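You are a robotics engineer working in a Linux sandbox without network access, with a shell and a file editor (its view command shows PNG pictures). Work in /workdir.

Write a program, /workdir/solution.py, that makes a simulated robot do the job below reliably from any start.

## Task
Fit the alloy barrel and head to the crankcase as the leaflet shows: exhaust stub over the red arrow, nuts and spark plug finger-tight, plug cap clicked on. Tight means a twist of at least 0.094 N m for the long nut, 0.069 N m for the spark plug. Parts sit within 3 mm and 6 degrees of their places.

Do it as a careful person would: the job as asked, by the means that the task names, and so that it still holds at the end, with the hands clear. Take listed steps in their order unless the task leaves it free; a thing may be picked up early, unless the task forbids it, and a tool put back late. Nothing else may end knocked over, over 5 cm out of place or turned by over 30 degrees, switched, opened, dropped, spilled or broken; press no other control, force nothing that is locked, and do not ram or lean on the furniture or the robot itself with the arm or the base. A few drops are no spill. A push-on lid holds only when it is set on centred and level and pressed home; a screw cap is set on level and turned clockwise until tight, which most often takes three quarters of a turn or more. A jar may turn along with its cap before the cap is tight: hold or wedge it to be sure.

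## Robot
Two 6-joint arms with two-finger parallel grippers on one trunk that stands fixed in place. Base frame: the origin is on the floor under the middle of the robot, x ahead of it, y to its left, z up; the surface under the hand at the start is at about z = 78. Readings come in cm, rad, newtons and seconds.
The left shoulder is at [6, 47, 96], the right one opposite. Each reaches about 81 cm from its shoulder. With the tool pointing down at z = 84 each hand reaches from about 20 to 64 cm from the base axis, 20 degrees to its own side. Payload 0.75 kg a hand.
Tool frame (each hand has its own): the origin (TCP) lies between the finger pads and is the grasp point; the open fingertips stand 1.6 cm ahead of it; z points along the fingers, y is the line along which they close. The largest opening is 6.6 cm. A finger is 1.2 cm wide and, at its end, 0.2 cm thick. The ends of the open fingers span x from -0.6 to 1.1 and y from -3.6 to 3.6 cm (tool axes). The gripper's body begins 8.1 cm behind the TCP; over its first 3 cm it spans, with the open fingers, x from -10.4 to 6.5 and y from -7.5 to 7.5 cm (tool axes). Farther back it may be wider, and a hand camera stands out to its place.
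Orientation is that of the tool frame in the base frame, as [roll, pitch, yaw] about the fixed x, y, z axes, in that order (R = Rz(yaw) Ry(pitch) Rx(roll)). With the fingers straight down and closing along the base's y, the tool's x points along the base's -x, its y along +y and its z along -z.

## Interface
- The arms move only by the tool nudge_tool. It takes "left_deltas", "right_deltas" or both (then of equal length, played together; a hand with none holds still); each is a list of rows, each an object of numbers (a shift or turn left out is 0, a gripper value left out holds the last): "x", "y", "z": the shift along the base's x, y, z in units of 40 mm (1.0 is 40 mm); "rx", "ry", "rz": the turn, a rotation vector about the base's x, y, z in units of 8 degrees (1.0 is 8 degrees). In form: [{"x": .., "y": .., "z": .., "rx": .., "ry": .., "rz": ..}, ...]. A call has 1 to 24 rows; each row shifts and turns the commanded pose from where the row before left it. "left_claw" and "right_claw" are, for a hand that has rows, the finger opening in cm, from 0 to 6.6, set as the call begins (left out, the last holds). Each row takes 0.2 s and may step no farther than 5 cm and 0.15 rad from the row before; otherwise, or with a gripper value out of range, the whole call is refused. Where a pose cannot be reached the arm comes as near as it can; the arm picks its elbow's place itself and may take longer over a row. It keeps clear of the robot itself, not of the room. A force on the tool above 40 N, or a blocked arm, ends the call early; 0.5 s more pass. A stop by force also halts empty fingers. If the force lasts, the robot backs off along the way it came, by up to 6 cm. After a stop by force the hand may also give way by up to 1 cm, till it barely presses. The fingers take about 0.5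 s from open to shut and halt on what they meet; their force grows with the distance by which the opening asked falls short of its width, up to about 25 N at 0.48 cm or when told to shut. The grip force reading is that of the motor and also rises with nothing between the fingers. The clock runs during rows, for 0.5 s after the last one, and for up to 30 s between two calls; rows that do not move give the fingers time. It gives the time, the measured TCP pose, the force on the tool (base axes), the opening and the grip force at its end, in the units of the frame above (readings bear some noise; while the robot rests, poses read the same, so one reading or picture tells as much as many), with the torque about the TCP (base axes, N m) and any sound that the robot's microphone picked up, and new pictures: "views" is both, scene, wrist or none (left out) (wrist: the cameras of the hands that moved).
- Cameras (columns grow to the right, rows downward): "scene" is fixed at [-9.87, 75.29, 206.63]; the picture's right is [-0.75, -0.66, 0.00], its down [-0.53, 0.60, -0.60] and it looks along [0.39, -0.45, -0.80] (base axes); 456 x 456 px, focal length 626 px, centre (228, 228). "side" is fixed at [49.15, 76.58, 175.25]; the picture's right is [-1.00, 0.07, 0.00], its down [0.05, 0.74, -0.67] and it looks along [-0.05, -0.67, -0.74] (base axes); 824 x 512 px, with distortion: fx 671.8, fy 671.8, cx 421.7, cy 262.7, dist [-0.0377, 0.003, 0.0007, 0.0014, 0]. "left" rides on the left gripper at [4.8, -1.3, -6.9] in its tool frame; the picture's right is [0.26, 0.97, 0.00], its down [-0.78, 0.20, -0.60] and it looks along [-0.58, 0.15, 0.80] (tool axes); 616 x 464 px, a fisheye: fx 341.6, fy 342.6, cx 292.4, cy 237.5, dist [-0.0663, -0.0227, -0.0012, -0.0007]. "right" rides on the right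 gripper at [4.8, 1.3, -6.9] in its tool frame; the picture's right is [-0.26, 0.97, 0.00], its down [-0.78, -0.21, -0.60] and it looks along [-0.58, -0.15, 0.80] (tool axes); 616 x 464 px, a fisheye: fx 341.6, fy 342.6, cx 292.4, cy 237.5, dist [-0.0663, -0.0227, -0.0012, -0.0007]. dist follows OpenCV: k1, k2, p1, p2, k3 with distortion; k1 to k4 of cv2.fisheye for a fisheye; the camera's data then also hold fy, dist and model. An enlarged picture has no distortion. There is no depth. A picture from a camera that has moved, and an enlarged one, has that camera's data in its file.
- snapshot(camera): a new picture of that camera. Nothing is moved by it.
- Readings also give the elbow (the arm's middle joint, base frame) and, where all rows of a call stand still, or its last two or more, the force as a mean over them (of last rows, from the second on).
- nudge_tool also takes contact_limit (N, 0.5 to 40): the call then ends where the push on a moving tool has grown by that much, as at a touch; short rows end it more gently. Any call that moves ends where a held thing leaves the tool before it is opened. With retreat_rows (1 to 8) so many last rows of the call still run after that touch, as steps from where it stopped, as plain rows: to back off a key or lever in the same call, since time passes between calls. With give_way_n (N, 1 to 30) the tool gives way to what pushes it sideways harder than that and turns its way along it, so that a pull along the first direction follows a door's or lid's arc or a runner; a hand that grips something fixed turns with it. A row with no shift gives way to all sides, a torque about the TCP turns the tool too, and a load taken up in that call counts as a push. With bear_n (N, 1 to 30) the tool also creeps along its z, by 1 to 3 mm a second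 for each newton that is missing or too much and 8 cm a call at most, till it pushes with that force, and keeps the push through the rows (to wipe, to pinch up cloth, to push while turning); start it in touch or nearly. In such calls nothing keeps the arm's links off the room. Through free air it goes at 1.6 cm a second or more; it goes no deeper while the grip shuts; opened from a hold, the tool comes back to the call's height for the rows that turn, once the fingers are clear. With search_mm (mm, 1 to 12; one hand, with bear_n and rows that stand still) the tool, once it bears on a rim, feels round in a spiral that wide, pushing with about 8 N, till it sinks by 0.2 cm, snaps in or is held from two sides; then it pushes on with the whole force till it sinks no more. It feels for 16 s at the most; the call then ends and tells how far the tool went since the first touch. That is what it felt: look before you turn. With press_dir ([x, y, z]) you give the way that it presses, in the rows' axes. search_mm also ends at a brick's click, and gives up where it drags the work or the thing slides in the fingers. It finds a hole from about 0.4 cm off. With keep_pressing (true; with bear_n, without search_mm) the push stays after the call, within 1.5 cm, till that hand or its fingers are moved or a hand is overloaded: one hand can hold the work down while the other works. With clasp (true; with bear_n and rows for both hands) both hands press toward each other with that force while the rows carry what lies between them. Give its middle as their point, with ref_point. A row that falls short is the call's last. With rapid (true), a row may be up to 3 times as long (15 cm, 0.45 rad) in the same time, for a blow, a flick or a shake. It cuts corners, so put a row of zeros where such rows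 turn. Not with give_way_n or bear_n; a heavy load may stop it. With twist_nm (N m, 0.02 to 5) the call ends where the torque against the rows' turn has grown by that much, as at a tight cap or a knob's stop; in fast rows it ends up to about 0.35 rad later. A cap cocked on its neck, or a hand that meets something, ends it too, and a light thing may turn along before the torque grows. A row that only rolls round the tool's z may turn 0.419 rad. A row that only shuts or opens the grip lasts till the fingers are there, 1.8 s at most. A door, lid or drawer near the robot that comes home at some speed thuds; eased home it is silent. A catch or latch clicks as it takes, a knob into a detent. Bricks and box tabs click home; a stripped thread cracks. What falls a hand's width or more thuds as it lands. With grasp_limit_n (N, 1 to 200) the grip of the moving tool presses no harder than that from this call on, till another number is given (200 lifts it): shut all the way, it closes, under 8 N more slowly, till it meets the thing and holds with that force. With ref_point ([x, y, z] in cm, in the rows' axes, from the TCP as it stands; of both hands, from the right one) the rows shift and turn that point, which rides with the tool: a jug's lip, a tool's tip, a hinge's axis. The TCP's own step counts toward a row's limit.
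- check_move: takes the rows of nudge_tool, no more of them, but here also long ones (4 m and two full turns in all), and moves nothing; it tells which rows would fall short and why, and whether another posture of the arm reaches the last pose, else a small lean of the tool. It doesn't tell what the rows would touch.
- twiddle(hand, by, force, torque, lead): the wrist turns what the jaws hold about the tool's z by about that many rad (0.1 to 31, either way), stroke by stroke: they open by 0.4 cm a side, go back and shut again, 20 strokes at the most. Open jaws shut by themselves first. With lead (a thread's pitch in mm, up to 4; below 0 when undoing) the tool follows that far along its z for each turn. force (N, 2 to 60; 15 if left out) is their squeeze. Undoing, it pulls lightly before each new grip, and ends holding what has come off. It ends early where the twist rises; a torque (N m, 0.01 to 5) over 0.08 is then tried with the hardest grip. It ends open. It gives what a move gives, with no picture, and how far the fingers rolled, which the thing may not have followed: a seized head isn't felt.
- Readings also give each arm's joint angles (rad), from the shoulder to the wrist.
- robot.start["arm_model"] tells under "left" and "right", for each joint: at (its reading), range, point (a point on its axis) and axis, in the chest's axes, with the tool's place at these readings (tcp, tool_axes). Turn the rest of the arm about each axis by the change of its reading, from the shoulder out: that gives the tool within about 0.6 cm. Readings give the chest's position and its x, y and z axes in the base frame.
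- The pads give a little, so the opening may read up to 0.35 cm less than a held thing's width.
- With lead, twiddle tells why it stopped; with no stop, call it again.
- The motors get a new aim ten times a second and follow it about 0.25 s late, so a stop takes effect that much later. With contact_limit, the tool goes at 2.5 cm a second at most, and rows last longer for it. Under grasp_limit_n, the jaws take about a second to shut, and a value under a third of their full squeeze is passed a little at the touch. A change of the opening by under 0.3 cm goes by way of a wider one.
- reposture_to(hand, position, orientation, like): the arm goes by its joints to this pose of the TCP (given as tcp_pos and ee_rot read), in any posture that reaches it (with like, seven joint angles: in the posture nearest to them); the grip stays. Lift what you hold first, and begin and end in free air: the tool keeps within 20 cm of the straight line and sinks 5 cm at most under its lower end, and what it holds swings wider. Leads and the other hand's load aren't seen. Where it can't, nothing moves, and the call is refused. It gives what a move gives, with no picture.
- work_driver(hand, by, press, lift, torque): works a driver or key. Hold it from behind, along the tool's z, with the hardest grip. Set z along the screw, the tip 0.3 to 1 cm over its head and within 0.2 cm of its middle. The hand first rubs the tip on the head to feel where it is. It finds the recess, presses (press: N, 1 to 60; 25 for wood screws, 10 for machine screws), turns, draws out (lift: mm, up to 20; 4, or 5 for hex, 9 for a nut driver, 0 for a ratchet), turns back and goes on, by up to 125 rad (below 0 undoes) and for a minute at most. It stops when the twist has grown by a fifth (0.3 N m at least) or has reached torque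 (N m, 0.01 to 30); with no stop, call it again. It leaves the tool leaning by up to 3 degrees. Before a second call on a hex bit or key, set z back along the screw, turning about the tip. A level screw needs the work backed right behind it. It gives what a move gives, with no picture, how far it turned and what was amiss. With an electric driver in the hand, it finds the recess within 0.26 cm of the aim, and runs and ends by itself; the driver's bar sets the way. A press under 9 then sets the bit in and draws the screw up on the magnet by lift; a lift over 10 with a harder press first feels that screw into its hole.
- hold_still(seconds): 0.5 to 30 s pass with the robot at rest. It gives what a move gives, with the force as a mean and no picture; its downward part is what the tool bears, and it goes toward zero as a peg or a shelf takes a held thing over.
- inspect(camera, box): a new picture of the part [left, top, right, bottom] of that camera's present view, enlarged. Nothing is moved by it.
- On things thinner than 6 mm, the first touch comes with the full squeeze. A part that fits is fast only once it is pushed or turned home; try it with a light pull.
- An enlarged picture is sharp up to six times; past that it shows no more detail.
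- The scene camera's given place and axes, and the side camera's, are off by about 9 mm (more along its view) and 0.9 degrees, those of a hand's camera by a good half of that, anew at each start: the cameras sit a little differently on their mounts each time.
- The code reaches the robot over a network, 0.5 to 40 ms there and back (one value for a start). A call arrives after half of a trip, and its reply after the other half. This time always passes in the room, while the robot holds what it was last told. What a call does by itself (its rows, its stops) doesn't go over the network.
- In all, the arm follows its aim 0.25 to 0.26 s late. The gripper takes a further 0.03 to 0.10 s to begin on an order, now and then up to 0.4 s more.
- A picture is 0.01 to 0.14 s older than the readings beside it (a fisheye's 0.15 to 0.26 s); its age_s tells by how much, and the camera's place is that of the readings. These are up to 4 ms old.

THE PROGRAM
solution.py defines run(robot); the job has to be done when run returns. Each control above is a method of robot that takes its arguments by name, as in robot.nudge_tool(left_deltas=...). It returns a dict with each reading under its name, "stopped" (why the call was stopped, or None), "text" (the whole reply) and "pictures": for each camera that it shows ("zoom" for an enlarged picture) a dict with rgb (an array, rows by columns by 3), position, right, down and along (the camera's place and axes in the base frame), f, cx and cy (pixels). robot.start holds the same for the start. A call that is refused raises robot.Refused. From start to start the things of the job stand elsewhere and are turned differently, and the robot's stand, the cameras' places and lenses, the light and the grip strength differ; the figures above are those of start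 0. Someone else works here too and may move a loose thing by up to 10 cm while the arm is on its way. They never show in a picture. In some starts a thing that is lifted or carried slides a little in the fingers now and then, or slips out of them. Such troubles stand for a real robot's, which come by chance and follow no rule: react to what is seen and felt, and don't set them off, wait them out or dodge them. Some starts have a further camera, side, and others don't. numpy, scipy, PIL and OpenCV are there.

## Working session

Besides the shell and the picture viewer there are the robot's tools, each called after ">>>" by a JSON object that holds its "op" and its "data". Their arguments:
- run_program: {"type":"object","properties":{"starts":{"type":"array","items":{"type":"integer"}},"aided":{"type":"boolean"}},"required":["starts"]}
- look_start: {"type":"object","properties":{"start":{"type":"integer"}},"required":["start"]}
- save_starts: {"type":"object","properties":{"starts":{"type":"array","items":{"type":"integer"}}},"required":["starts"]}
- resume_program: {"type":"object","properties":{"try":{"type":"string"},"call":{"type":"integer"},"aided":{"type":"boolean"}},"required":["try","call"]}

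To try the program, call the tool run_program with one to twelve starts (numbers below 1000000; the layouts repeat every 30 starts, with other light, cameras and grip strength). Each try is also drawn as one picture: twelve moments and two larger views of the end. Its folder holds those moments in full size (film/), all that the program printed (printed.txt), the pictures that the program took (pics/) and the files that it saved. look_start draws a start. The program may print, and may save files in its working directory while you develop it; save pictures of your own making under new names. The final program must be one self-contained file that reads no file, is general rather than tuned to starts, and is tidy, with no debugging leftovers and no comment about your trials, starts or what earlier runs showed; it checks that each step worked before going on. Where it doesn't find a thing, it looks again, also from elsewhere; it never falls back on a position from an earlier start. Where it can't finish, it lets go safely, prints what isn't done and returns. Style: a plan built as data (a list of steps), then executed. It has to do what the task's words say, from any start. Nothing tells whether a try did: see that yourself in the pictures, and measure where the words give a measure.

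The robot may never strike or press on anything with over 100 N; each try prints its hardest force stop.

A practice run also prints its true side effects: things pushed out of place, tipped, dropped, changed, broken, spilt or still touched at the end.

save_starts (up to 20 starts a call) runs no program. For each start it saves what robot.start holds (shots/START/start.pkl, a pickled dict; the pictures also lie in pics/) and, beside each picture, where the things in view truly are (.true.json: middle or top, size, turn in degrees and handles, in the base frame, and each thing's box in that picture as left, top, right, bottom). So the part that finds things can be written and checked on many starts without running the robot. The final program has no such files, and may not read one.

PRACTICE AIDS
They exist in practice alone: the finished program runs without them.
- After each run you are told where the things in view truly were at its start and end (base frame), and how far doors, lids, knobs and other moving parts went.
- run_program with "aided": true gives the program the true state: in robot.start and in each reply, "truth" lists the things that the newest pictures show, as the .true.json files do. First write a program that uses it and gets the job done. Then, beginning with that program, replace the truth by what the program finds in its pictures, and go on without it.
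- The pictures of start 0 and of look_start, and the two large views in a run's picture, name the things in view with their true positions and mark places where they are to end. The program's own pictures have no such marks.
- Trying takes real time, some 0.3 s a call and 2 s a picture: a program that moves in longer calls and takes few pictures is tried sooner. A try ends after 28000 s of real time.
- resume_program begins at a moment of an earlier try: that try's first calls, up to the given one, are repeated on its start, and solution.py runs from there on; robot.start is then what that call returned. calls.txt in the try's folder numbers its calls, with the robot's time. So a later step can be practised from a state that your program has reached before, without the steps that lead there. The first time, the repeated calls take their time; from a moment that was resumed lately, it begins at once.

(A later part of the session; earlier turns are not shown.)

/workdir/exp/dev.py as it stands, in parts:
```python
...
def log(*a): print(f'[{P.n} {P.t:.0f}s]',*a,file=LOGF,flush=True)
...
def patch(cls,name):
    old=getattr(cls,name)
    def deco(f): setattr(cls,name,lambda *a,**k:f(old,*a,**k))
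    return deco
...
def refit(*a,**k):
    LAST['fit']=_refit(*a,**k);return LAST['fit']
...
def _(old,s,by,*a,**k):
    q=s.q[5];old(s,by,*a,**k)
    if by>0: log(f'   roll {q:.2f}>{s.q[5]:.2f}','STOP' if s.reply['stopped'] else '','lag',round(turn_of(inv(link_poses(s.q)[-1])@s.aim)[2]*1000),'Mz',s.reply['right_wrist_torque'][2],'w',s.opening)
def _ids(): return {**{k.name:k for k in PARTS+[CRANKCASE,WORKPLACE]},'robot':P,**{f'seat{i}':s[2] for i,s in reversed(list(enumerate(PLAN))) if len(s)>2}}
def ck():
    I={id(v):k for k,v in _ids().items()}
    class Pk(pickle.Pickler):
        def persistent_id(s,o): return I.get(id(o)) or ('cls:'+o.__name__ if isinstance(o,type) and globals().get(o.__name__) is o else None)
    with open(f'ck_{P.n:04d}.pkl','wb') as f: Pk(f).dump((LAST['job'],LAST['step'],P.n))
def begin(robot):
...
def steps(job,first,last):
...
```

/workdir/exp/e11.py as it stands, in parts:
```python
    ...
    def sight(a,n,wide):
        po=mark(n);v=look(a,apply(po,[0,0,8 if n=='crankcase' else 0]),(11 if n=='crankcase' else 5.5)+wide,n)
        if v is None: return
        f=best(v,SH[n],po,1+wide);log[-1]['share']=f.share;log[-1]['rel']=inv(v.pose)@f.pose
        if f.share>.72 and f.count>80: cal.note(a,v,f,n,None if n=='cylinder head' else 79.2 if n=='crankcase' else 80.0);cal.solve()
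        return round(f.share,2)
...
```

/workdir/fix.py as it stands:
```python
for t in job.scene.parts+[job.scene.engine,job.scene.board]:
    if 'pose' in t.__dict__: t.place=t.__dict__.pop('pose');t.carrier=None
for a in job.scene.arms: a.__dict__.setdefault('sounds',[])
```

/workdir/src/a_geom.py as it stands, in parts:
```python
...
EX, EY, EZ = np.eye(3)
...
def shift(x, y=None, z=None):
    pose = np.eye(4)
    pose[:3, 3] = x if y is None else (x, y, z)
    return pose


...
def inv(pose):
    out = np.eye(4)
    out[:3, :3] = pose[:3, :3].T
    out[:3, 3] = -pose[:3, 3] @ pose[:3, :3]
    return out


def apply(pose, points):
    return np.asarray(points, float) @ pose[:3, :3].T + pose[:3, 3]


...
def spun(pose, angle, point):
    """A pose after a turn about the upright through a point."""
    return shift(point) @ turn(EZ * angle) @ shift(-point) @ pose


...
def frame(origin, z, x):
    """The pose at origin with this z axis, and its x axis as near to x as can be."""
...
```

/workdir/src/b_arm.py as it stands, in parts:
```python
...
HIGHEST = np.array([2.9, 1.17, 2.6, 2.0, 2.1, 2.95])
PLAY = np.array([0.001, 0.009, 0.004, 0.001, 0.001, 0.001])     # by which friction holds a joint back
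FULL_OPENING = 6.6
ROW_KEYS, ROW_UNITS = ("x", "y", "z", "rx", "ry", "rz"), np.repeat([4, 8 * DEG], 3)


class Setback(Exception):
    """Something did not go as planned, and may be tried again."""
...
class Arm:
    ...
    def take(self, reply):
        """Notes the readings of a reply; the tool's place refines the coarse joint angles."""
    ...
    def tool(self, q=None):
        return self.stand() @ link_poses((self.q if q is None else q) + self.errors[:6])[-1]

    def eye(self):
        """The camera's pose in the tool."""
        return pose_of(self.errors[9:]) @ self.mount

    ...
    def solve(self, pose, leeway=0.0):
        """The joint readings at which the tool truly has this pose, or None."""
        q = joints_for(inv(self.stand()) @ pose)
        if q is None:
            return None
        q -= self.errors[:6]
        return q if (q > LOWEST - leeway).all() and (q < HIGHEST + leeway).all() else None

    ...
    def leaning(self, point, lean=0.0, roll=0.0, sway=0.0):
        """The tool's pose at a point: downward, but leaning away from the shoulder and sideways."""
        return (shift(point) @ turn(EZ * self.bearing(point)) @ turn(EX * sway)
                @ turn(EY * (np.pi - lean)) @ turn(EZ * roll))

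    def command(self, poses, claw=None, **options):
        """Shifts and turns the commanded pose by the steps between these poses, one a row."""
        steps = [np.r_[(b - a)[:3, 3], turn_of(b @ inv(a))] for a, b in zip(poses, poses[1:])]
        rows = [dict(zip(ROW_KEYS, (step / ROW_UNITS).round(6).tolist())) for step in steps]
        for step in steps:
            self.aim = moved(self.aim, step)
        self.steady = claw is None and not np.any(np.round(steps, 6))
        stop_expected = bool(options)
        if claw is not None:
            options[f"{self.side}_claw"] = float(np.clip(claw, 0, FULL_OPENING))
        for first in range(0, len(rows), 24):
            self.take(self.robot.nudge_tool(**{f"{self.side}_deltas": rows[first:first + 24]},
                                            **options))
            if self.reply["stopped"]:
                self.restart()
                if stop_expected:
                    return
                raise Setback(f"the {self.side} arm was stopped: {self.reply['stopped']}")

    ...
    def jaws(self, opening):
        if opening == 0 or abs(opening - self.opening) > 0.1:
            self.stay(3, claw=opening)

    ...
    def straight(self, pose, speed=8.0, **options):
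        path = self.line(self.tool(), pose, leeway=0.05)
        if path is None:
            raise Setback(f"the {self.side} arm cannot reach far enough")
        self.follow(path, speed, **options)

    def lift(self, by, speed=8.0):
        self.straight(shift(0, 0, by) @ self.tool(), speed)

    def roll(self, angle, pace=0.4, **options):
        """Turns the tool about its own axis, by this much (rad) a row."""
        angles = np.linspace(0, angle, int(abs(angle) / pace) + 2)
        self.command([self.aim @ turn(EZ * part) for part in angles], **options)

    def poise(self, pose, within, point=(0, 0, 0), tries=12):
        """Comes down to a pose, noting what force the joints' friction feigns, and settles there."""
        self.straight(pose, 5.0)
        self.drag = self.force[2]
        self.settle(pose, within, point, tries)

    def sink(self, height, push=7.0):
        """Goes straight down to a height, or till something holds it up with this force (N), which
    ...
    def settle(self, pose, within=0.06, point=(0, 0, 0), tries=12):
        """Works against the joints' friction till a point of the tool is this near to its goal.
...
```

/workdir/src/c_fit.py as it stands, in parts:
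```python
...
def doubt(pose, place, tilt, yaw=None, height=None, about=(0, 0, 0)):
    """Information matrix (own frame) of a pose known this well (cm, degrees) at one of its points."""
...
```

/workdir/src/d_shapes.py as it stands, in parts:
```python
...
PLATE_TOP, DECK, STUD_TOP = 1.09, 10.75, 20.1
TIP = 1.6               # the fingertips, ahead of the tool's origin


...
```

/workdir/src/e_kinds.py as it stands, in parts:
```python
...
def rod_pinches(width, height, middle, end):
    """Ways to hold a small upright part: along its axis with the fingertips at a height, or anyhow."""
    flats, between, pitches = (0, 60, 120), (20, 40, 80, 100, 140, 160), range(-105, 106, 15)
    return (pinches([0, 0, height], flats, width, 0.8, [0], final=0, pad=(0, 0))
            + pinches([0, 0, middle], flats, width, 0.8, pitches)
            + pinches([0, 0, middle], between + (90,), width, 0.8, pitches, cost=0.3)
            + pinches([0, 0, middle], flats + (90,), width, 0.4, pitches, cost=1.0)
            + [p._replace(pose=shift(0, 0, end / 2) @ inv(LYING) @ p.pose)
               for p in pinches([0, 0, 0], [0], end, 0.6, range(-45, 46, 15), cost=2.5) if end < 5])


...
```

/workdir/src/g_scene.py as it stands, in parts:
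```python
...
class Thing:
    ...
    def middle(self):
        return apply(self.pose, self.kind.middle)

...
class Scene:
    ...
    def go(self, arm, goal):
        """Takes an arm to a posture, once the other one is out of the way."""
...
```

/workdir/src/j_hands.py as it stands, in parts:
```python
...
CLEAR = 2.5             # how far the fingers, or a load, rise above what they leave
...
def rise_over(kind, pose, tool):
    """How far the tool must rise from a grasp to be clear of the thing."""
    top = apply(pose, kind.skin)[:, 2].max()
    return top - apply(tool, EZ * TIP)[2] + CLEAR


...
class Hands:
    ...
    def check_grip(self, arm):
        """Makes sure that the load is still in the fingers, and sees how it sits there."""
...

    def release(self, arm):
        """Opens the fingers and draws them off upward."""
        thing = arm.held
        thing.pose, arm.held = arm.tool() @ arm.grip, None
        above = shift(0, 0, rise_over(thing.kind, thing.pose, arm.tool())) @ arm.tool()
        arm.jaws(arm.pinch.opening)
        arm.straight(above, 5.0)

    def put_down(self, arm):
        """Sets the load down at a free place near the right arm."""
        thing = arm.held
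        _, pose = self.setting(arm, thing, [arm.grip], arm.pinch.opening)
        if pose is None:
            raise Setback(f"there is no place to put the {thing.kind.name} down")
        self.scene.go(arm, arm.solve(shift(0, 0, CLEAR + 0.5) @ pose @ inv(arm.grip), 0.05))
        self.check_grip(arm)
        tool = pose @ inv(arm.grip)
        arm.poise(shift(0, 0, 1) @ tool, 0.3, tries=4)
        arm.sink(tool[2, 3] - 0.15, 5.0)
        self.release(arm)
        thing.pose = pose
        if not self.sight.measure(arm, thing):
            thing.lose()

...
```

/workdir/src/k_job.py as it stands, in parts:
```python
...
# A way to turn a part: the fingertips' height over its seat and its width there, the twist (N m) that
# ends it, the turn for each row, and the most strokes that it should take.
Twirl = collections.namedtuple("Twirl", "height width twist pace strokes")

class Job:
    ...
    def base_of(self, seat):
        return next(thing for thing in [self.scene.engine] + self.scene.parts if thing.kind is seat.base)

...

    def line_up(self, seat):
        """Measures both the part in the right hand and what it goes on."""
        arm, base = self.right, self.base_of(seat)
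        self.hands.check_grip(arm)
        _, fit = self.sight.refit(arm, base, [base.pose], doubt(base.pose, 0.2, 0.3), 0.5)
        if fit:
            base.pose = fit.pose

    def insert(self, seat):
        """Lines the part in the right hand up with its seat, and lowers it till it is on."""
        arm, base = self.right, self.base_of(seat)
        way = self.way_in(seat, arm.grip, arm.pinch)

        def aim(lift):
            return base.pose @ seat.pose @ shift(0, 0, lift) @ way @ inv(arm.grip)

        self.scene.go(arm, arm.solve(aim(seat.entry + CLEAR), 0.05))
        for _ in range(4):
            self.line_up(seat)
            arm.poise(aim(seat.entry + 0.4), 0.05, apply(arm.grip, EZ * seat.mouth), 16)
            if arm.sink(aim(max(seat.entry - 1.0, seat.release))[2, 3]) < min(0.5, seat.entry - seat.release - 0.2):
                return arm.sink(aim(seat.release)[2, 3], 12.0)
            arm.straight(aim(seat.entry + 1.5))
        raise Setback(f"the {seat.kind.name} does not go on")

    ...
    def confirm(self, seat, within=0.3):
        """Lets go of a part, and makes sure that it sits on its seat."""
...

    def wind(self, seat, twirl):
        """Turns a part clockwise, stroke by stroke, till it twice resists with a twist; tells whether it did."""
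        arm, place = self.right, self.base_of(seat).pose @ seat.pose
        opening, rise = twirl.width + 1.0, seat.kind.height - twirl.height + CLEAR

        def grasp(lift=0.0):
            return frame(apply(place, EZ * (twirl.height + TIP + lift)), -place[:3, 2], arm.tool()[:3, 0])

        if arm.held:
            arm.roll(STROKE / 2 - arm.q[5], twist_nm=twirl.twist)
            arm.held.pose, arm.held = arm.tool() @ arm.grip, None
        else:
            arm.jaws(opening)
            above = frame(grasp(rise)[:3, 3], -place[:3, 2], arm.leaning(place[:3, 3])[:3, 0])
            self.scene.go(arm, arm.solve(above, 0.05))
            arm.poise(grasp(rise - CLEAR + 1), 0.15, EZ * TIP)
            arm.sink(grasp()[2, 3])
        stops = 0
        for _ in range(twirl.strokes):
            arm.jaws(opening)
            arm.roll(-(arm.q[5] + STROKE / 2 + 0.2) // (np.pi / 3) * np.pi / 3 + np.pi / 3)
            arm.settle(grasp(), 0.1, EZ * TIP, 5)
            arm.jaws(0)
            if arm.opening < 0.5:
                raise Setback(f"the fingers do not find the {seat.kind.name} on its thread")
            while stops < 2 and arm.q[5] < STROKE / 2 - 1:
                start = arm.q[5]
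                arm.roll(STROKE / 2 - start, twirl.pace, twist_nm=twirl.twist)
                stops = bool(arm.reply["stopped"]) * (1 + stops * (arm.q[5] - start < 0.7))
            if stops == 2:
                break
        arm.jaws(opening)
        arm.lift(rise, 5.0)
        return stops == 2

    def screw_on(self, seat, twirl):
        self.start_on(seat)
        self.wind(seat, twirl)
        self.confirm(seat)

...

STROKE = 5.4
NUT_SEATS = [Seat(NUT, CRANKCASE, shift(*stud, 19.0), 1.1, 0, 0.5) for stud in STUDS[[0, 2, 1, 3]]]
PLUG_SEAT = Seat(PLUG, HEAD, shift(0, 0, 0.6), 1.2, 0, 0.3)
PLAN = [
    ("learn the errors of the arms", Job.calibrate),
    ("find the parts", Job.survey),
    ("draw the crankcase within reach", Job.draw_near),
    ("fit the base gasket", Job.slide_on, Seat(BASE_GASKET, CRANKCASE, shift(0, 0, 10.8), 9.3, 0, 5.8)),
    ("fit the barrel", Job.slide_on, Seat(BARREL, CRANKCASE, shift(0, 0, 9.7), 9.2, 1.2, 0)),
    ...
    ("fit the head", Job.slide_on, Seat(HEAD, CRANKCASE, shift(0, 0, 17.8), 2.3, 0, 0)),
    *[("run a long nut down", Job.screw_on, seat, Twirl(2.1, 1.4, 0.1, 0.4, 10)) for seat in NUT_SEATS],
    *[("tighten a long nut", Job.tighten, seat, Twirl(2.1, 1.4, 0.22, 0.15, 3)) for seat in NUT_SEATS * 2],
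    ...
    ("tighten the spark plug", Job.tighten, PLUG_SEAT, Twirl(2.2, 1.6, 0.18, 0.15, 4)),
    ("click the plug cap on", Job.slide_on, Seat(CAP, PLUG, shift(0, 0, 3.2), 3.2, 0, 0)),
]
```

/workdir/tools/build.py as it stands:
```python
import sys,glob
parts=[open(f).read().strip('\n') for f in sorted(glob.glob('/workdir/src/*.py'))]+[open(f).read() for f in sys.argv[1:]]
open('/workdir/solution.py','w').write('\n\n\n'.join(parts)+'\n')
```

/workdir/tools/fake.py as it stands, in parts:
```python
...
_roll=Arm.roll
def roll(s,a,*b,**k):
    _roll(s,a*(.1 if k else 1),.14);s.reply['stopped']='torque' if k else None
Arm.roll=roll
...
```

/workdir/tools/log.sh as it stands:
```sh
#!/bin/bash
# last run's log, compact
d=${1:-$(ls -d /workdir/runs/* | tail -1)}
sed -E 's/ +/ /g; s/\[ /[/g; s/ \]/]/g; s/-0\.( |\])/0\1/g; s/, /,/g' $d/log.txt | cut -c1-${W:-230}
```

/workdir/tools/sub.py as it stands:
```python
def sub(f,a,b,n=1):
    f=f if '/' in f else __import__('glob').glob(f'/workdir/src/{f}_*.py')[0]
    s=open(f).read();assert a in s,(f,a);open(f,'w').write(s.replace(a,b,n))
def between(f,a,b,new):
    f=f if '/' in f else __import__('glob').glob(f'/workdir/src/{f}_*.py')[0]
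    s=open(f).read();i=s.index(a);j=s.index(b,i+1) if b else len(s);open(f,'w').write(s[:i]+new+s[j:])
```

```bash
cd /workdir; W=200 tools/log.sh | grep  "OFFSET\|STEP\|SETB\|roll\|heard\|stopped\|Error\|refit r long\|refit r spark\|refit r plug" | sed -E 's/ d \[.*\| true/ true/' | awk '/ roll /&&!/STOP/{printf "%s/%s ",$4,$8;next}{print}'
```

```text
-0.16>2.70/0.01 -2.54>2.70/0.03 -2.53>2.69/0.01 -2.54>2.70/0.0 -2.54>2.71/0.01 -2.53>2.71/0.02 -2.54>2.70/0.01 [595 780s] roll -2.54>2.68 STOP lag 0 Mz 0.0 w 1.2
[601 789s] roll -2.58>-2.45 STOP lag 0 Mz -0.17 w 1.22
[605 792s] refit r long nut m0.92 n141 true [44.3,-24.4,99.7] y-162.0 t0 z[98.2,101.2] 
[609 799s] refit r long nut m0.91 n159 true [28.7,-0.5,79.5] y78.0 t0 z[78.0,81.0] 
[630 822s] OFFSET 0.1 -0.023238937196154552
[640 829s] OFFSET -0.1 -0.02049133795976843
[655 840s] OFFSET 0.18 -0.05695766619948017
[664 846s] OFFSET -0.18 0.3811155543166649
[677 856s] OFFSET 0.28 0.3097507060232516
[690 866s] OFFSET -0.28 0.38018043168803217
[691 868s] STEP 8 run a long nut down
0.17>2.69/0.01 -2.53>2.69/0.02 -2.53>2.68/0.01 -2.53>2.68/0.0 -2.54>2.68/0.01 -2.53>2.67/0.01 -2.54>2.68/0.09 [737 952s] roll -2.54>-0.93 STOP lag 0 Mz -0.11 w 1.19
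[738 952s] roll -0.93>-0.79 STOP lag 0 Mz -0.1 w 1.19
[742 956s] refit r long nut m0.85 n131 true [50.9,-29.0,99.7] y97.0 t0 z[98.2,101.2] 
[742 956s] STEP 9 run a long nut down
[773 995s] refit r long nut m0.89 n157 true [38.0,-6.0,80.7] y0.0 t0 z[79.2,82.2] 
0.21>2.68/0.01 -2.53>2.70/0.04 -2.54>2.70/0.01 -2.53>2.70/0.01 -2.53>2.69/0.0 -2.54>2.71/0.02 [835 1087s] nudge_tool {'right_claw': 0.0} stopped in row 2 (right hand): the held thing left the tool; the commanded pose is now the measured one
[835 1087s] SETBACK the right arm was stopped: stopped in row 2 (right hand): the held thing left the tool; the commanded pose is now the measured one
[846 1104s] SETBACK the fingers do not find the long nut on its thread
```

```bash
cd /workdir && W=200 tools/log.sh | tail -32
```

```text
[768 985s] PICK right long nut [38.54 -6.11 80.7] y0.5 t0.0 lean 0 final True
[773 995s] refit r long nut m0.89 n157 d [-0.14 0.13 -0.1] [0.4 -0.2 -0.4] [38.4 -5.98 80.6] y0.2 t0.4 | true [38.0,-6.0,80.7] y0.0 t0 z[79.2,82.2] 
[775 997s] settle True 1 [0.08 0.05 -0.09] [-0.1 0.4 0.]
[779 1001s] sink left 0.01 moved [-0.02 0.06 -1.9] [0.3 -0.1 -0.1] F [1.6 1. 2.6]
[780 1002s] settle True 1 [-0.02 0.01 -0.14] [0.1 0.4 0]
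[781 1003s] closed 1.4 of 1.4
[784 1005s] grip r long nut m0.97 n141 d [-0.01 -0.01 0.02] [0.2 -0.8 -0.2] [38.4 -6.05 83.81] y0.4 t0.1 | true [38.0,-6.0,83.9] y0.0 t1 z[82.4,85.4] w1.4
[784 1005s] INSERT long nut
[787 1011s] grip r long nut m0.97 n142 d [0. 0 0.05] [-0.1 0.2 0.3] [45.86 -29.61 104.44] y-49.7 t0.9 | true [45.5,-29.5,104.6] y-50.0 t0 z[103.1,106.1] w1.4
[788 1011s] refit r crankcase m0.93 n154 d [-0.02 0.03 0.02] [0.4 0.2 0.1] [47.88 -26.81 89.18] y100.5 t0.2 | true [47.6,-26.7,89.2] y101.0 t0 z[79.2,99.3] 
[790 1013s] settle True 1 [-0.02 -0.01 -0.04] [0.1 0.1 0.2]
[794 1017s] sink left -0.05 moved [0.06 -0.02 -1.02] [0.2 -0.4 0] F [5.5 2.6 3.4]
[794 1017s] sink left -0.05 moved [0. 0. 0.] [0. 0. 0.] F [5.5 2.6 3.4]
[795 1019s] roll 0.21>2.68 lag 26 Mz 0.01 w 1.41
[800 1026s] settle True 3 [0.03 0.02 -0.04] [-0.2 0.2 0.4]
[802 1030s] roll -2.53>2.70 lag 30 Mz 0.04 w 1.23
[805 1035s] settle True 1 [0.07 -0.03 0.15] [-0.1 0. 0.2]
[807 1040s] roll -2.54>2.70 lag 31 Mz 0.01 w 1.19
[814 1050s] settle False 5 [-0.03 -0.06 0.14] [-0.5 0.7 0.2]
[816 1054s] roll -2.53>2.70 lag 26 Mz 0.01 w 1.21
[819 1060s] settle True 1 [0.03 0.01 -0.06] [-0.3 0.4 0.5]
[821 1065s] roll -2.53>2.69 lag 28 Mz 0.0 w 1.21
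[825 1072s] settle True 2 [0.04 0.02 -0.26] [-0.2 0.2 0.3]
[827 1076s] roll -2.54>2.71 lag 26 Mz 0.02 w 1.21
[834 1086s] settle False 5 [0.11 0.15 0.3] [0.5 -0.3 -0.4]
[835 1087s] nudge_tool {'right_claw': 0.0} stopped in row 2 (right hand): the held thing left the tool; the commanded pose is now the measured one
[835 1087s] SETBACK the right arm was stopped: stopped in row 2 (right hand): the held thing left the tool; the commanded pose is now the measured one
[839 1096s] settle True 1 [0.03 -0.02 0.05] [0.2 0 0]
[842 1099s] sink left 0.01 moved [-0.09 -0.05 -1.94] [0.1 -0.1 0.1] F [6.9 2.4 1.5]
[845 1102s] settle True 2 [-0.01 0.03 0.05] [0.1 0.1 0.2]
[846 1104s] SETBACK the fingers do not find the long nut on its thread
[846 1104s] cpu 5
```

View /workdir/runs/029_start152/film.png

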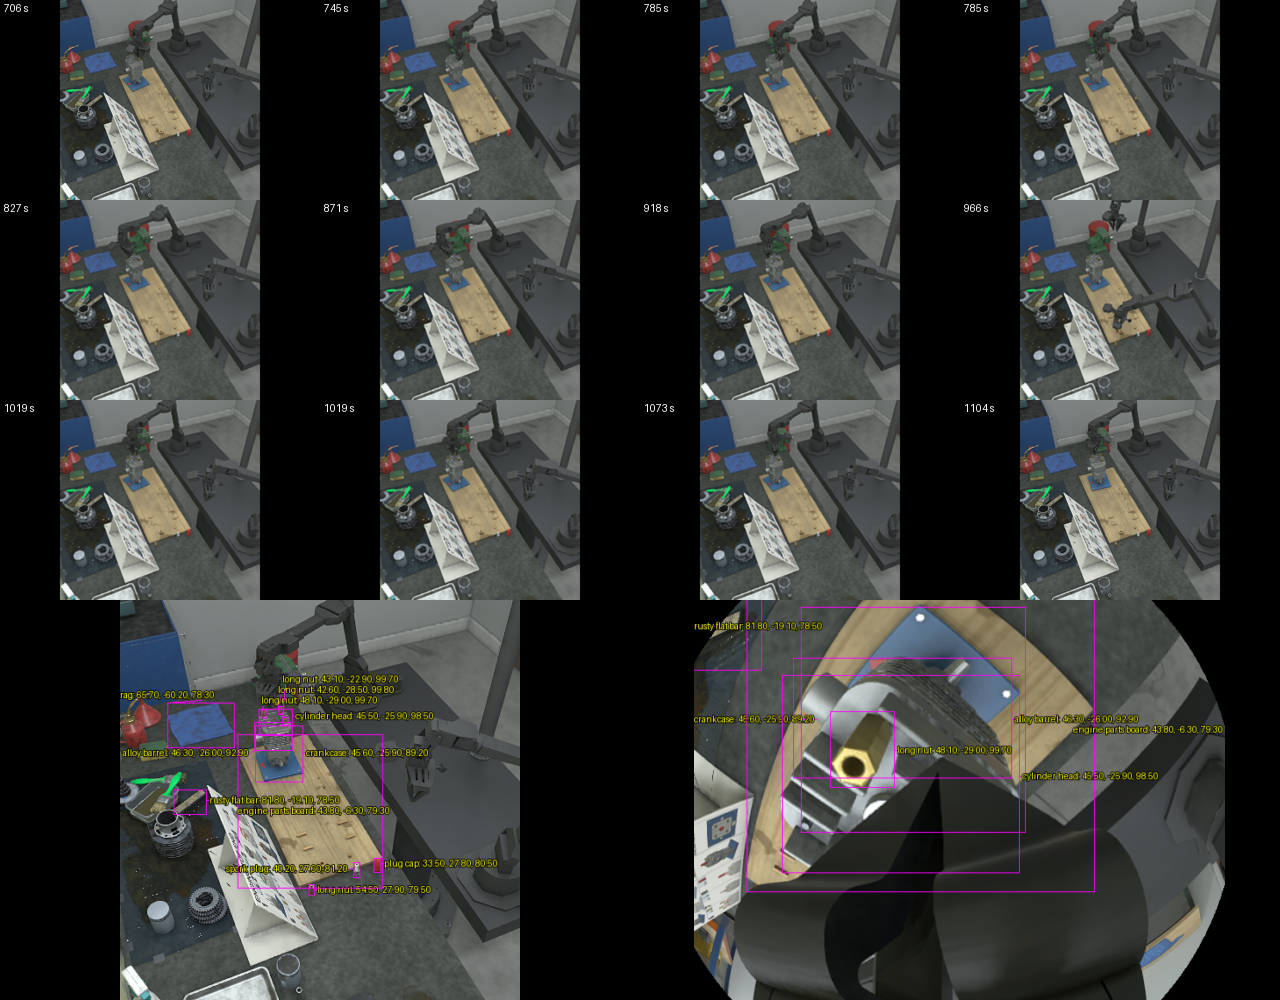

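```bash
cd /workdir
python3 - <<'EOF'
import sys;sys.path.insert(0,'tools')
from sub import *
between('b','    def roll(self','    def poise(self','''    def roll(self, angle, pad=0.0, **options):
        """Turns the tool about its own axis or, more slowly, about a line this far along its x."""
        angles = np.linspace(0, angle, int(abs(angle) / (0.12 if pad else 0.4)) + 2)
        self.command([self.aim @ spun(np.eye(4), part, EX * pad) for part in angles], **options)

''')
between('k','    def wind(self','    def screw_on(self','''    def wind(self, seat, twirl):
        """Turns a part clockwise, stroke by stroke, till it twice resists with a twist; tells whether it did."""
        arm, opening, stops = self.right, twirl.width + 1.0, 0
        rise = seat.kind.height - twirl.height + CLEAR

        def grasp(lift, tool):
            place = self.base_of(seat).pose @ seat.pose @ shift(0, 0, twirl.height + lift)
            return frame(place[:3, 3], -place[:3, 2], tool[:3, 0]) @ shift(-twirl.pad, 0, -TIP)

        if arm.held:
            self.hands.let_go(arm, opening)
        else:
            arm.jaws(opening)
            self.scene.go(arm, arm.solve(grasp(rise, arm.leaning(self.scene.engine.middle())), 0.05))
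            self.locate(self.base_of(seat))
            arm.poise(grasp(rise - CLEAR + 1, arm.tool()), 0.15, EZ * TIP)
            arm.sink(grasp(0, arm.tool())[2, 3])
        for stroke in range(twirl.strokes):
            if stroke or not twirl.pad:
                arm.jaws(opening)
                arm.straight(grasp(0.6, arm.tool()))
                arm.roll(-np.pi / 3 * ((arm.q[5] + HIGHEST[5]) // (np.pi / 3)), twist_nm=0.2)
                arm.straight(grasp(0.1, arm.tool()))
            arm.settle(grasp(0, arm.tool()), 0.1, EZ * TIP, 4)
            arm.jaws(0)
            if arm.opening < 0.5:
                raise Setback(f"the fingers do not find the {seat.kind.name} on its thread")
            end = min(arm.q[5] + STROKE, HIGHEST[5])
            while stops < 2 and end - arm.q[5] > 0.6:
                start = arm.q[5]
                arm.roll(end - start, twirl.pad, twist_nm=twirl.twist)
                stops = bool(arm.reply["stopped"]) * (1 + stops * (arm.q[5] - start < 0.6))
            if stops == 2:
                break
        arm.jaws(opening)
        arm.lift(rise, 5.0)
        return stops == 2

''')
between('k','    def line_up(self','    def insert(self','''    def locate(self, base):
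        """Measures anew where the thing under the right hand is."""
        _, fit = self.sight.refit(self.right, base, [base.pose], doubt(base.pose, 0.2, 0.3), 0.5)
        if fit:
            base.pose = fit.pose

''')
sub('k',"            self.line_up(seat)\n","            self.hands.check_grip(arm)\n            self.locate(base)\n")
sub('k',"STROKE = 5.4","STROKE = 5 * np.pi / 3")
between('k','    *[("run a long nut down"','    ("click the plug','''    *[("run a long nut down", Job.screw_on, seat, Twirl(2.4, 1.4, 0.1, 0, 7)) for seat in NUT_SEATS],
    *[("tighten a long nut", Job.tighten, seat, Twirl(2.3, 1.4, twist, 0.3, 3))
      for twist in (0.07, 0.22, 0.22) for seat in NUT_SEATS],
    ("screw the spark plug in", Job.screw_on, PLUG_SEAT, Twirl(3.6, 1.0, 0.1, 0, 7)),
    ("tighten the spark plug", Job.tighten, PLUG_SEAT, Twirl(2.2, 1.6, 0.18, 0.3, 4)),
''')
between('j','    def release(self','    def put_down(self','''    def let_go(self, arm, opening):
        arm.held.pose, arm.held = arm.tool() @ arm.grip, None
        arm.jaws(opening)

    def release(self, arm):
        """Opens the fingers and draws them off upward."""
        above = shift(0, 0, rise_over(arm.held.kind, arm.tool() @ arm.grip, arm.tool())) @ arm.tool()
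        self.let_go(arm, arm.pinch.opening)
        arm.straight(above, 5.0)

''')
sub('tools/fake.py',"_roll(s,a*(.1 if k else 1),.14);s.reply['stopped']='torque' if k else None","_roll(s,a*(.1 if a>0 else 1),.001);s.reply['stopped']='torque' if a>0 else None")
sub('exp/dev.py',"if by>0: log(","if by>0 or s.reply['stopped']: log(")
sub('exp/dev.py',"'w',s.opening)\n","'w',s.opening,'tip',round(apply(inv(LAST['job'].scene.engine.pose)@s.tool(),EZ*TIP)[2],2))\n")
EOF
cat > exp/r6.py <<'EOF'
def run(robot):
    job,step=begin(robot);sc=job.scene;arm=job.right;H=job.hands;e=sc.engine
    try:
        job.wind(*PLAN[7][2:]);job.confirm(PLAN[7][2])
        steps(job,8,len(PLAN))
    except Exception: log(traceback.format_exc()[-600:])
    ck();end()
@patch(Job,'locate')
def _(old,s,b):
    old(s,b);log('   nuts',[(t['centre'][2],t['yaw']) for t in P.truth if t['name']=='long nut' and t['centre'][2]>90],[t['tilt'] for t in P.truth if t['name']=='cylinder head'])
EOF
python3 tools/build.py exp/dev.py exp/r6.py; echo /workdir/runs/025_start152/ck_0562.pkl > resume.txt
```

```text
(no output)
```

>>> {"op": "resume_program", "data": {"try": "025_start152", "call": 562, "aided": true}}

```text
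start 152: the program ran to its end; ended at 707 s after 1 calls; force stops 0; side effects: none; picture: runs/030_start152/film.png
truly, at the start (base frame, cm): crankcase middle [56.3, -11.2, 89.1], turned 93.0 degrees; base gasket middle [36.2, 11.5, 80.1], turned -84.0 degrees; alloy barrel middle [56.7, -27.3, 83.2], turned 92.0 degrees; copper head gasket middle [50.0, 11.0, 80.0], turned -98.0 degrees; cylinder head middle [32.3, -22.7, 80.7], turned 158.0 degrees; long nut middle [54.5, 27.9, 79.5], turned 27.0 degrees; long nut middle [28.7, -0.5, 79.5], turned 78.0 degrees; long nut middle [50.1, 19.5, 80.7], turned 16.0 degrees; long nut middle [44.7, -8.9, 80.7], turned -1.0 degrees; spark plug middle [40.2, 27.6, 81.2], turned 57.0 degrees; plug cap middle [33.5, 27.8, 80.5], turned -50.0 degrees; engine parts board middle [44.0, -6.0, 79.3], turned -90.0 degrees; engine leaflet middle [68.4, 21.8, 91.3], turned -89.0 degrees
truly, at the end (base frame, cm): crankcase middle [47.6, -26.7, 89.2], turned 100.0 degrees; alloy barrel middle [48.2, -26.6, 92.9], turned 100.0 degrees; cylinder head middle [47.6, -26.8, 98.5], turned 100.0 degrees; long nut middle [54.5, 27.9, 79.5], turned 27.0 degrees; long nut middle [28.7, -0.5, 79.5], turned 78.0 degrees; long nut middle [50.0, 19.2, 80.7], turned 16.0 degrees; long nut middle [44.4, -24.5, 100.3], turned -80.0 degrees; spark plug middle [40.2, 27.6, 81.2], turned 57.0 degrees; plug cap middle [33.5, 27.8, 80.5], turned -50.0 degrees; engine parts board middle [43.8, -6.3, 79.3], turned -90.0 degrees; rusty flat bar middle [81.8, -19.1, 78.5], turned -152.0 degrees
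```

```bash
cd /workdir; W=200 tools/log.sh | grep  "nuts\|STEP\|SETB\|roll\|heard\|stopped\|Error\|BAD" | sed -E 's/ d \[.*\| true/ true/; s/^\[[0-9]+ [0-9]+s\] (roll|nuts)/\1/; s/lag -?[0-9]+ Mz //' | awk '/^roll/{sub(/^roll /,"");printf "%s; ",$0;next}{print}'
```

```text
AttributeError: 'Twirl' object has no attribute 'pad'
```

```bash
cd /workdir && python3 - <<'EOF'
import sys;sys.path.insert(0,'tools')
from sub import *
sub('k','''# ends it, the turn for each row, and the most strokes that it should take.
Twirl = collections.namedtuple("Twirl", "height width twist pace strokes")''','''# ends it, where on the pads it lies (the tool's x), and the most strokes that it is given.
Twirl = collections.namedtuple("Twirl", "height width twist pad strokes")''')
EOF
cat > tools/rolls.sh <<'EOF'
W=200 /workdir/tools/log.sh $1 | grep  "nuts\|STEP\|SETB\|roll\|heard\|stopped\|Error\|BAD" | sed -E 's/ d \[.*\| true/ true/; s/^\[[0-9]+ [0-9]+s\] (roll|nuts)/\1/; s/lag -?[0-9]+ Mz //' | awk '/^roll/{sub(/^roll /,"");printf "%s; ",$0;next}{print}'
EOF
chmod +x tools/rolls.sh; python3 tools/build.py; OMP_NUM_THREADS=1 python3 tools/fake.py 2 | cut -c1-200; python3 tools/build.py exp/dev.py exp/r6.py
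```

```text
2 ok cpu 13 calls 534 t 757 R:barrel(56,-27)L0>(50,-69) R:nut(45,-9)L15>(39,-9) R:crankc(56,-11)L28>(56,-20) R:crankc(55,-19)L30>(47,-24) R:crankc(48,-25)L30>(47,-25) R:gasket(36,12)L20! R:barrel(50,-
```

>>> {"op": "resume_program", "data": {"try": "025_start152", "call": 562, "aided": true}}

```text
start 152: the program ran to its end; ended at 792 s after 52 calls; force stops 1, the hardest at 42 N; side effects: none; picture: runs/031_start152/film.png
truly, at the start (base frame, cm): crankcase middle [56.3, -11.2, 89.1], turned 93.0 degrees; base gasket middle [36.2, 11.5, 80.1], turned -84.0 degrees; alloy barrel middle [56.7, -27.3, 83.2], turned 92.0 degrees; copper head gasket middle [50.0, 11.0, 80.0], turned -98.0 degrees; cylinder head middle [32.3, -22.7, 80.7], turned 158.0 degrees; long nut middle [54.5, 27.9, 79.5], turned 27.0 degrees; long nut middle [28.7, -0.5, 79.5], turned 78.0 degrees; long nut middle [50.1, 19.5, 80.7], turned 16.0 degrees; long nut middle [44.7, -8.9, 80.7], turned -1.0 degrees; spark plug middle [40.2, 27.6, 81.2], turned 57.0 degrees; plug cap middle [33.5, 27.8, 80.5], turned -50.0 degrees; engine parts board middle [44.0, -6.0, 79.3], turned -90.0 degrees; engine leaflet middle [68.4, 21.8, 91.3], turned -89.0 degrees
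truly, at the end (base frame, cm): crankcase middle [46.9, -26.4, 89.2], turned 105.0 degrees; alloy barrel middle [47.5, -26.2, 92.9], turned 105.0 degrees; cylinder head middle [46.9, -26.4, 98.5], turned 105.0 degrees; long nut middle [54.5, 27.9, 79.5], turned 27.0 degrees; long nut middle [28.7, -0.5, 79.5], turned 78.0 degrees; long nut middle [50.0, 19.2, 80.7], turned 16.0 degrees; long nut middle [43.5, -24.5, 99.9], turned 78.0 degrees; spark plug middle [40.2, 27.6, 81.2], turned 57.0 degrees; plug cap middle [33.5, 27.8, 80.5], turned -50.0 degrees; engine parts board middle [43.8, -6.3, 79.3], turned -90.0 degrees
```

```bash
cd /workdir; tools/rolls.sh
```

```text
-2.25>2.95 0.03 w 1.35 tip 21.19; -2.29>2.94 0.09 w 1.41 tip 21.53; -2.29>2.95 0.03 w 1.22 tip 21.21; -2.29>2.95 0.04 w 1.2 tip 21.21; -2.29>2.95 0.02 w 1.2 tip 21.38; -2.29>-1.40 STOP -0.08 w 0.65 tip 21.45; [605 778s] nudge_tool {'twist_nm': 0.1} stopped in row 4 (right hand): the held thing left the tool; the commanded pose is now the measured one
-1.40>-0.33 STOP -0.02 w 0.01 tip 21.6; -0.33>2.95 0.01 w 0.01 tip 21.78; [614 792s] nudge_tool {} stops so far: 1,the hardest at 42 N|stopped in row 2 (right hand): the force on the tool passed its limit at 42 N (the readings are from after the stop); the commanded pose is
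 raise Setback(f"the {self.side} arm was stopped: {self.reply['stopped']}")
<run_path>.Setback: the right arm was stopped: stopped in row 2 (right hand): the force on the tool passed its limit at 42 N (the readings are from after the stop); the commanded pose is now the measu
```

```bash
cd /workdir && W=130 tools/log.sh | head -24; python3 - <<'EOF'
import numpy as np
EOF
```

```text
[562 706s] resumed right [-0.06 0.06 0.47 -0.03 -0.03 -0.04]
[562 706s] resumed left [-1.22 -1.15 1.12 0.83 -1.87 -1.56]
[566 711s] settle True 0 [0.02 0.02 -0.18] [-0.4 0.7 0.]
[568 715s] roll -2.25>2.95 lag 12 Mz 0.03 w 1.35 tip 21.19
[574 724s] settle True 2 [-0.03 0.03 0.02] [-0.1 -0.1 0]
[576 729s] roll -2.29>2.94 lag 18 Mz 0.09 w 1.41 tip 21.53
[581 736s] settle True 1 [-0.01 0.04 -0.1] [-0.2 0. 0]
[583 741s] roll -2.29>2.95 lag 13 Mz 0.03 w 1.22 tip 21.21
[587 747s] settle True 0 [0. 0 -0.06] [-0.1 0.3 0.]
[589 753s] roll -2.29>2.95 lag 16 Mz 0.04 w 1.2 tip 21.21
[596 762s] settle True 3 [0.04 -0.06 0.02] [0 -0.1 0.]
[598 766s] roll -2.29>2.95 lag 19 Mz 0.02 w 1.2 tip 21.38
[602 773s] settle True 0 [0.02 -0.01 0.05] [-0.2 0. 0.]
[604 776s] roll -2.29>-1.40 STOP lag 0 Mz -0.08 w 0.65 tip 21.45
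[605 778s] nudge_tool {'twist_nm': 0.1} stopped in row 4 (right hand): the held thing left the tool; the commanded pose is now the
[605 778s] roll -1.40>-0.33 STOP lag 0 Mz -0.02 w 0.01 tip 21.6
[606 780s] roll -0.33>2.95 lag -1 Mz 0.01 w 0.01 tip 21.78
[614 792s] nudge_tool {} stops so far: 1,the hardest at 42 N|stopped in row 2 (right hand): the force on the tool passed its limit
[614 792s] ([np.interp(marks,gone,joint) for joint in dense.T]).T,**options)
 ~~~~~~~~~^^^^^^^^^^^^^^^^^^^^^^^^^^^^^^^^^^^^^^^^^^^^^^^^^^^^^^^^^^^^^^^^^^^^^^^^^^^^^
 File "solution.py",line 381,in send
 self.command(poses,**options)
 ~~~~~~~~~~~~^^^^^^^^^^^^^^^^^^
 File "solution.py",line 369,in command
```

```bash
cd /workdir
python3 - <<'EOF'
import sys;sys.path.insert(0,'tools')
from sub import *
between('b','    def roll(self','    def poise(self','''    def roll(self, angle, pace, twist):
        """Turns about the pads' middle line, by pace (rad) a row; tells whether a twist (N m) ended it."""
        angles = np.linspace(0, angle, int(abs(angle) / pace) + 2)
        self.command([self.aim @ spun(np.eye(4), part, PAD) for part in angles], twist_nm=twist, rapid=pace > 0.14)
        return bool(self.reply["stopped"])

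''')
sub('b',"        stop_expected = bool(options)\n","")
sub('b',"                if stop_expected:\n",'                if "torque grew" in self.reply["stopped"]:\n')
sub('b',"FULL_OPENING = 6.6\n","FULL_OPENING = 6.6\nTIP = 1.6                           # the fingertips, ahead of the tool's origin\nPAD = np.array([0.32, 0, TIP])      # the middle of their ends\n")
sub('d',"TIP = 1.6               # the fingertips, ahead of the tool's origin\n","")
between('k','    def wind(self','    def screw_on(self','''    def wind(self, seat, twirl):
        """Turns a part clockwise, stroke by stroke, till it twice resists with a twist; tells whether it did."""
        arm, opening, stops = self.right, twirl.width + 1.0, 0
        rise = seat.kind.height - twirl.height + CLEAR

        def grasp(lift, tool):
            place = self.base_of(seat).pose @ seat.pose @ shift(0, 0, twirl.height + lift)
            return frame(place[:3, 3], -place[:3, 2], tool[:3, 0]) @ shift(-PAD)

        if arm.held:
            self.hands.let_go(arm, opening)
            arm.straight(grasp(0, arm.tool()))
        else:
            arm.jaws(opening)
            self.scene.go(arm, arm.solve(grasp(rise, arm.leaning(self.scene.engine.middle(), 0, -1.2)), 0.05))
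            self.locate(self.base_of(seat))
            arm.poise(grasp(rise - CLEAR + 1, arm.tool()), 0.15, PAD)
            arm.sink(grasp(0, arm.tool())[2, 3])
        for _ in range(twirl.strokes):
            if arm.q[5] + twirl.stroke > HIGHEST[5]:
                arm.roll(-FLAT * math.ceil((arm.q[5] + twirl.stroke - HIGHEST[5]) / FLAT), 0.36, 0.25)
            arm.settle(grasp(0, arm.tool()), 0.1, PAD, 4)
            arm.jaws(0)
            if arm.opening < 0.5:
                raise Setback(f"the fingers do not find the {seat.kind.name} on its thread")
            end = arm.q[5] + twirl.stroke
            while stops < 2 and end - arm.q[5] > 0.6:
                start = arm.q[5]
                stopped = arm.roll(end - start, 0.1 if stops else twirl.stroke / 15.5, twirl.twist)
                stops = stopped * (1 + stops * (arm.q[5] - start < 0.6))
            if stops == 2:
                break
        arm.jaws(opening)
        arm.lift(rise, 5.0)
        return stops == 2

''')
sub('k',"STROKE = 5 * np.pi / 3","FLAT = np.pi / 3")
sub('k','''where on the pads it lies (the tool's x), and the most strokes that it is given.
Twirl = collections.namedtuple("Twirl", "height width twist pad strokes")''','''the angle of a stroke, and the most strokes that it is given.
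Twirl = collections.namedtuple("Twirl", "height width twist stroke strokes")''')
between('k','    *[("run a long nut down"','    ("click the plug','''    *[("run a long nut down", Job.screw_on, seat, Twirl(2.25, 1.4, 0.1, 5 * FLAT, 7)) for seat in NUT_SEATS],
    *[("tighten a long nut", Job.tighten, seat, Twirl(2.2, 1.4, twist, 2 * FLAT, 5))
      for twist in (0.07, 0.22, 0.22) for seat in NUT_SEATS],
    ("screw the spark plug in", Job.screw_on, PLUG_SEAT, Twirl(3.5, 1.0, 0.1, 5 * FLAT, 7)),
    ("tighten the spark plug", Job.tighten, PLUG_SEAT, Twirl(2.2, 1.6, 0.18, 2 * FLAT, 5)),
''')
sub('e',"final=0, pad=(0, 0))","final=0, pad=(0.32, 0))")
sub('tools/fake.py',"_roll(s,a*(.1 if a>0 else 1),.001);s.reply['stopped']='torque' if a>0 else None","_roll(s,a*(.1 if a>0 else 1),.1,1);return a>0")
sub('exp/dev.py',"q=s.q[5];old(s,by,*a,**k)","q=s.q[5];r=old(s,by,*a,**k)")
sub('exp/dev.py',"EZ*TIP)[2],2))\n","EZ*TIP)[2],2))\n    return r\n")
EOF
python3 tools/build.py; OMP_NUM_THREADS=1 python3 tools/fake.py 2 | cut -c1-100; python3 tools/build.py exp/dev.py exp/r6.py
```

```text
2 FAIL run a long nut down: the right arm cannot reach far enough cpu 11 calls 243 t 361 R:barrel(56
```

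>>> {"op": "resume_program", "data": {"try": "025_start152", "call": 562, "aided": true}}

```text
start 152: the program ran to its end; ended at 784 s after 41 calls; force stops 0; side effects: none; picture: runs/032_start152/film.png
truly, at the start (base frame, cm): crankcase middle [56.3, -11.2, 89.1], turned 93.0 degrees; base gasket middle [36.2, 11.5, 80.1], turned -84.0 degrees; alloy barrel middle [56.7, -27.3, 83.2], turned 92.0 degrees; copper head gasket middle [50.0, 11.0, 80.0], turned -98.0 degrees; cylinder head middle [32.3, -22.7, 80.7], turned 158.0 degrees; long nut middle [54.5, 27.9, 79.5], turned 27.0 degrees; long nut middle [28.7, -0.5, 79.5], turned 78.0 degrees; long nut middle [50.1, 19.5, 80.7], turned 16.0 degrees; long nut middle [44.7, -8.9, 80.7], turned -1.0 degrees; spark plug middle [40.2, 27.6, 81.2], turned 57.0 degrees; plug cap middle [33.5, 27.8, 80.5], turned -50.0 degrees; engine parts board middle [44.0, -6.0, 79.3], turned -90.0 degrees; engine leaflet middle [68.4, 21.8, 91.3], turned -89.0 degrees
truly, at the end (base frame, cm): crankcase middle [47.7, -26.6, 89.2], turned 100.0 degrees; alloy barrel middle [48.4, -26.5, 92.9], turned 100.0 degrees; cylinder head middle [47.7, -26.7, 98.5], turned 100.0 degrees; long nut middle [54.5, 27.9, 79.5], turned 27.0 degrees; long nut middle [28.7, -0.5, 79.5], turned 78.0 degrees; long nut middle [50.1, 19.2, 80.7], turned 16.0 degrees; long nut middle [44.5, -24.4, 100.2], turned -3.0 degrees; spark plug middle [40.2, 27.6, 81.2], turned 57.0 degrees; plug cap middle [33.5, 27.8, 80.5], turned -50.0 degrees; engine parts board middle [43.8, -6.3, 79.3], turned -90.0 degrees
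```

```bash
cd /workdir; tools/rolls.sh
```

```text
-3.06>2.16 0.03 w 1.23 tip 21.06; -3.06>2.16 0.05 w 1.23 tip 21.16; -3.06>2.15 0.09 w 1.2 tip 21.12; -3.05>2.15 0.07 w 1.23 tip 21.06; -3.05>2.15 0.09 w 1.23 tip 21.01; -3.06>2.15 0.05 w 1.23 tip 20.98; -3.05>2.15 0.02 w 1.23 tip 20.97; 
```

```bash
cd /workdir && python3 - <<'EOF'
import sys;sys.path.insert(0,'tools')
from sub import *
sub('k','''            if arm.q[5] + twirl.stroke > HIGHEST[5]:
                arm.roll(-FLAT * math.ceil((arm.q[5] + twirl.stroke - HIGHEST[5]) / FLAT), 0.36, 0.25)
''','''            arm.roll(-twirl.stroke / 2 - arm.q[5], 0.36, 0.25)
''')
sub('k','''            if stops == 2:
                break
        arm.jaws(opening)
''','''            arm.jaws(opening)
            if stops == 2:
                break
''')
sub('k',"0, -1.2)), 0.05))","0, -FLAT)), 0.05))")
EOF
python3 tools/build.py; OMP_NUM_THREADS=1 python3 tools/fake.py 2 | cut -c1-100; python3 tools/build.py exp/dev.py exp/r6.py
```

```text
2 ok cpu 15 calls 546 t 769 R:barrel(56,-27)L0>(50,-69) R:nut(45,-9)L15>(39,-9) R:crankc(56,-11)L28>
```

>>> {"op": "resume_program", "data": {"try": "025_start152", "call": 562, "aided": true}}

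```text
start 152: the program ran to its end; ended at 1677 s after 712 calls; force stops 0; side effects: none; picture: runs/033_start152/film.png
truly, at the start (base frame, cm): crankcase middle [56.3, -11.2, 89.1], turned 93.0 degrees; base gasket middle [36.2, 11.5, 80.1], turned -84.0 degrees; alloy barrel middle [56.7, -27.3, 83.2], turned 92.0 degrees; copper head gasket middle [50.0, 11.0, 80.0], turned -98.0 degrees; cylinder head middle [32.3, -22.7, 80.7], turned 158.0 degrees; long nut middle [54.5, 27.9, 79.5], turned 27.0 degrees; long nut middle [28.7, -0.5, 79.5], turned 78.0 degrees; long nut middle [50.1, 19.5, 80.7], turned 16.0 degrees; long nut middle [44.7, -8.9, 80.7], turned -1.0 degrees; spark plug middle [40.2, 27.6, 81.2], turned 57.0 degrees; plug cap middle [33.5, 27.8, 80.5], turned -50.0 degrees; engine parts board middle [44.0, -6.0, 79.3], turned -90.0 degrees; engine leaflet middle [68.4, 21.8, 91.3], turned -89.0 degrees
truly, at the end (base frame, cm): crankcase middle [47.6, -26.8, 89.2], turned 100.0 degrees; alloy barrel middle [48.2, -26.7, 92.9], turned 100.0 degrees; cylinder head middle [47.6, -26.9, 98.5], turned 100.0 degrees; long nut middle [49.8, -23.5, 99.7], turned -50.0 degrees; long nut middle [50.8, -29.1, 99.7], turned -54.0 degrees; long nut middle [45.3, -30.0, 99.7], turned -85.0 degrees; long nut middle [44.3, -24.5, 99.7], turned -114.0 degrees; spark plug middle [47.6, -26.9, 100.8], turned 69.0 degrees; plug cap middle [47.6, -26.9, 103.3], turned 153.0 degrees; engine parts board middle [43.8, -6.3, 79.3], turned -90.0 degrees
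truly, parts that move: parts scale tare button slides from 0 (shut) to 2 (open) mm: -0 at the start, -0 to -0 on the way, -0 at the end; top spares chest drawer slides from 0 (shut) to 315 (open) mm: 0 at the start, 0 to 0 on the way, 0 at the end
```

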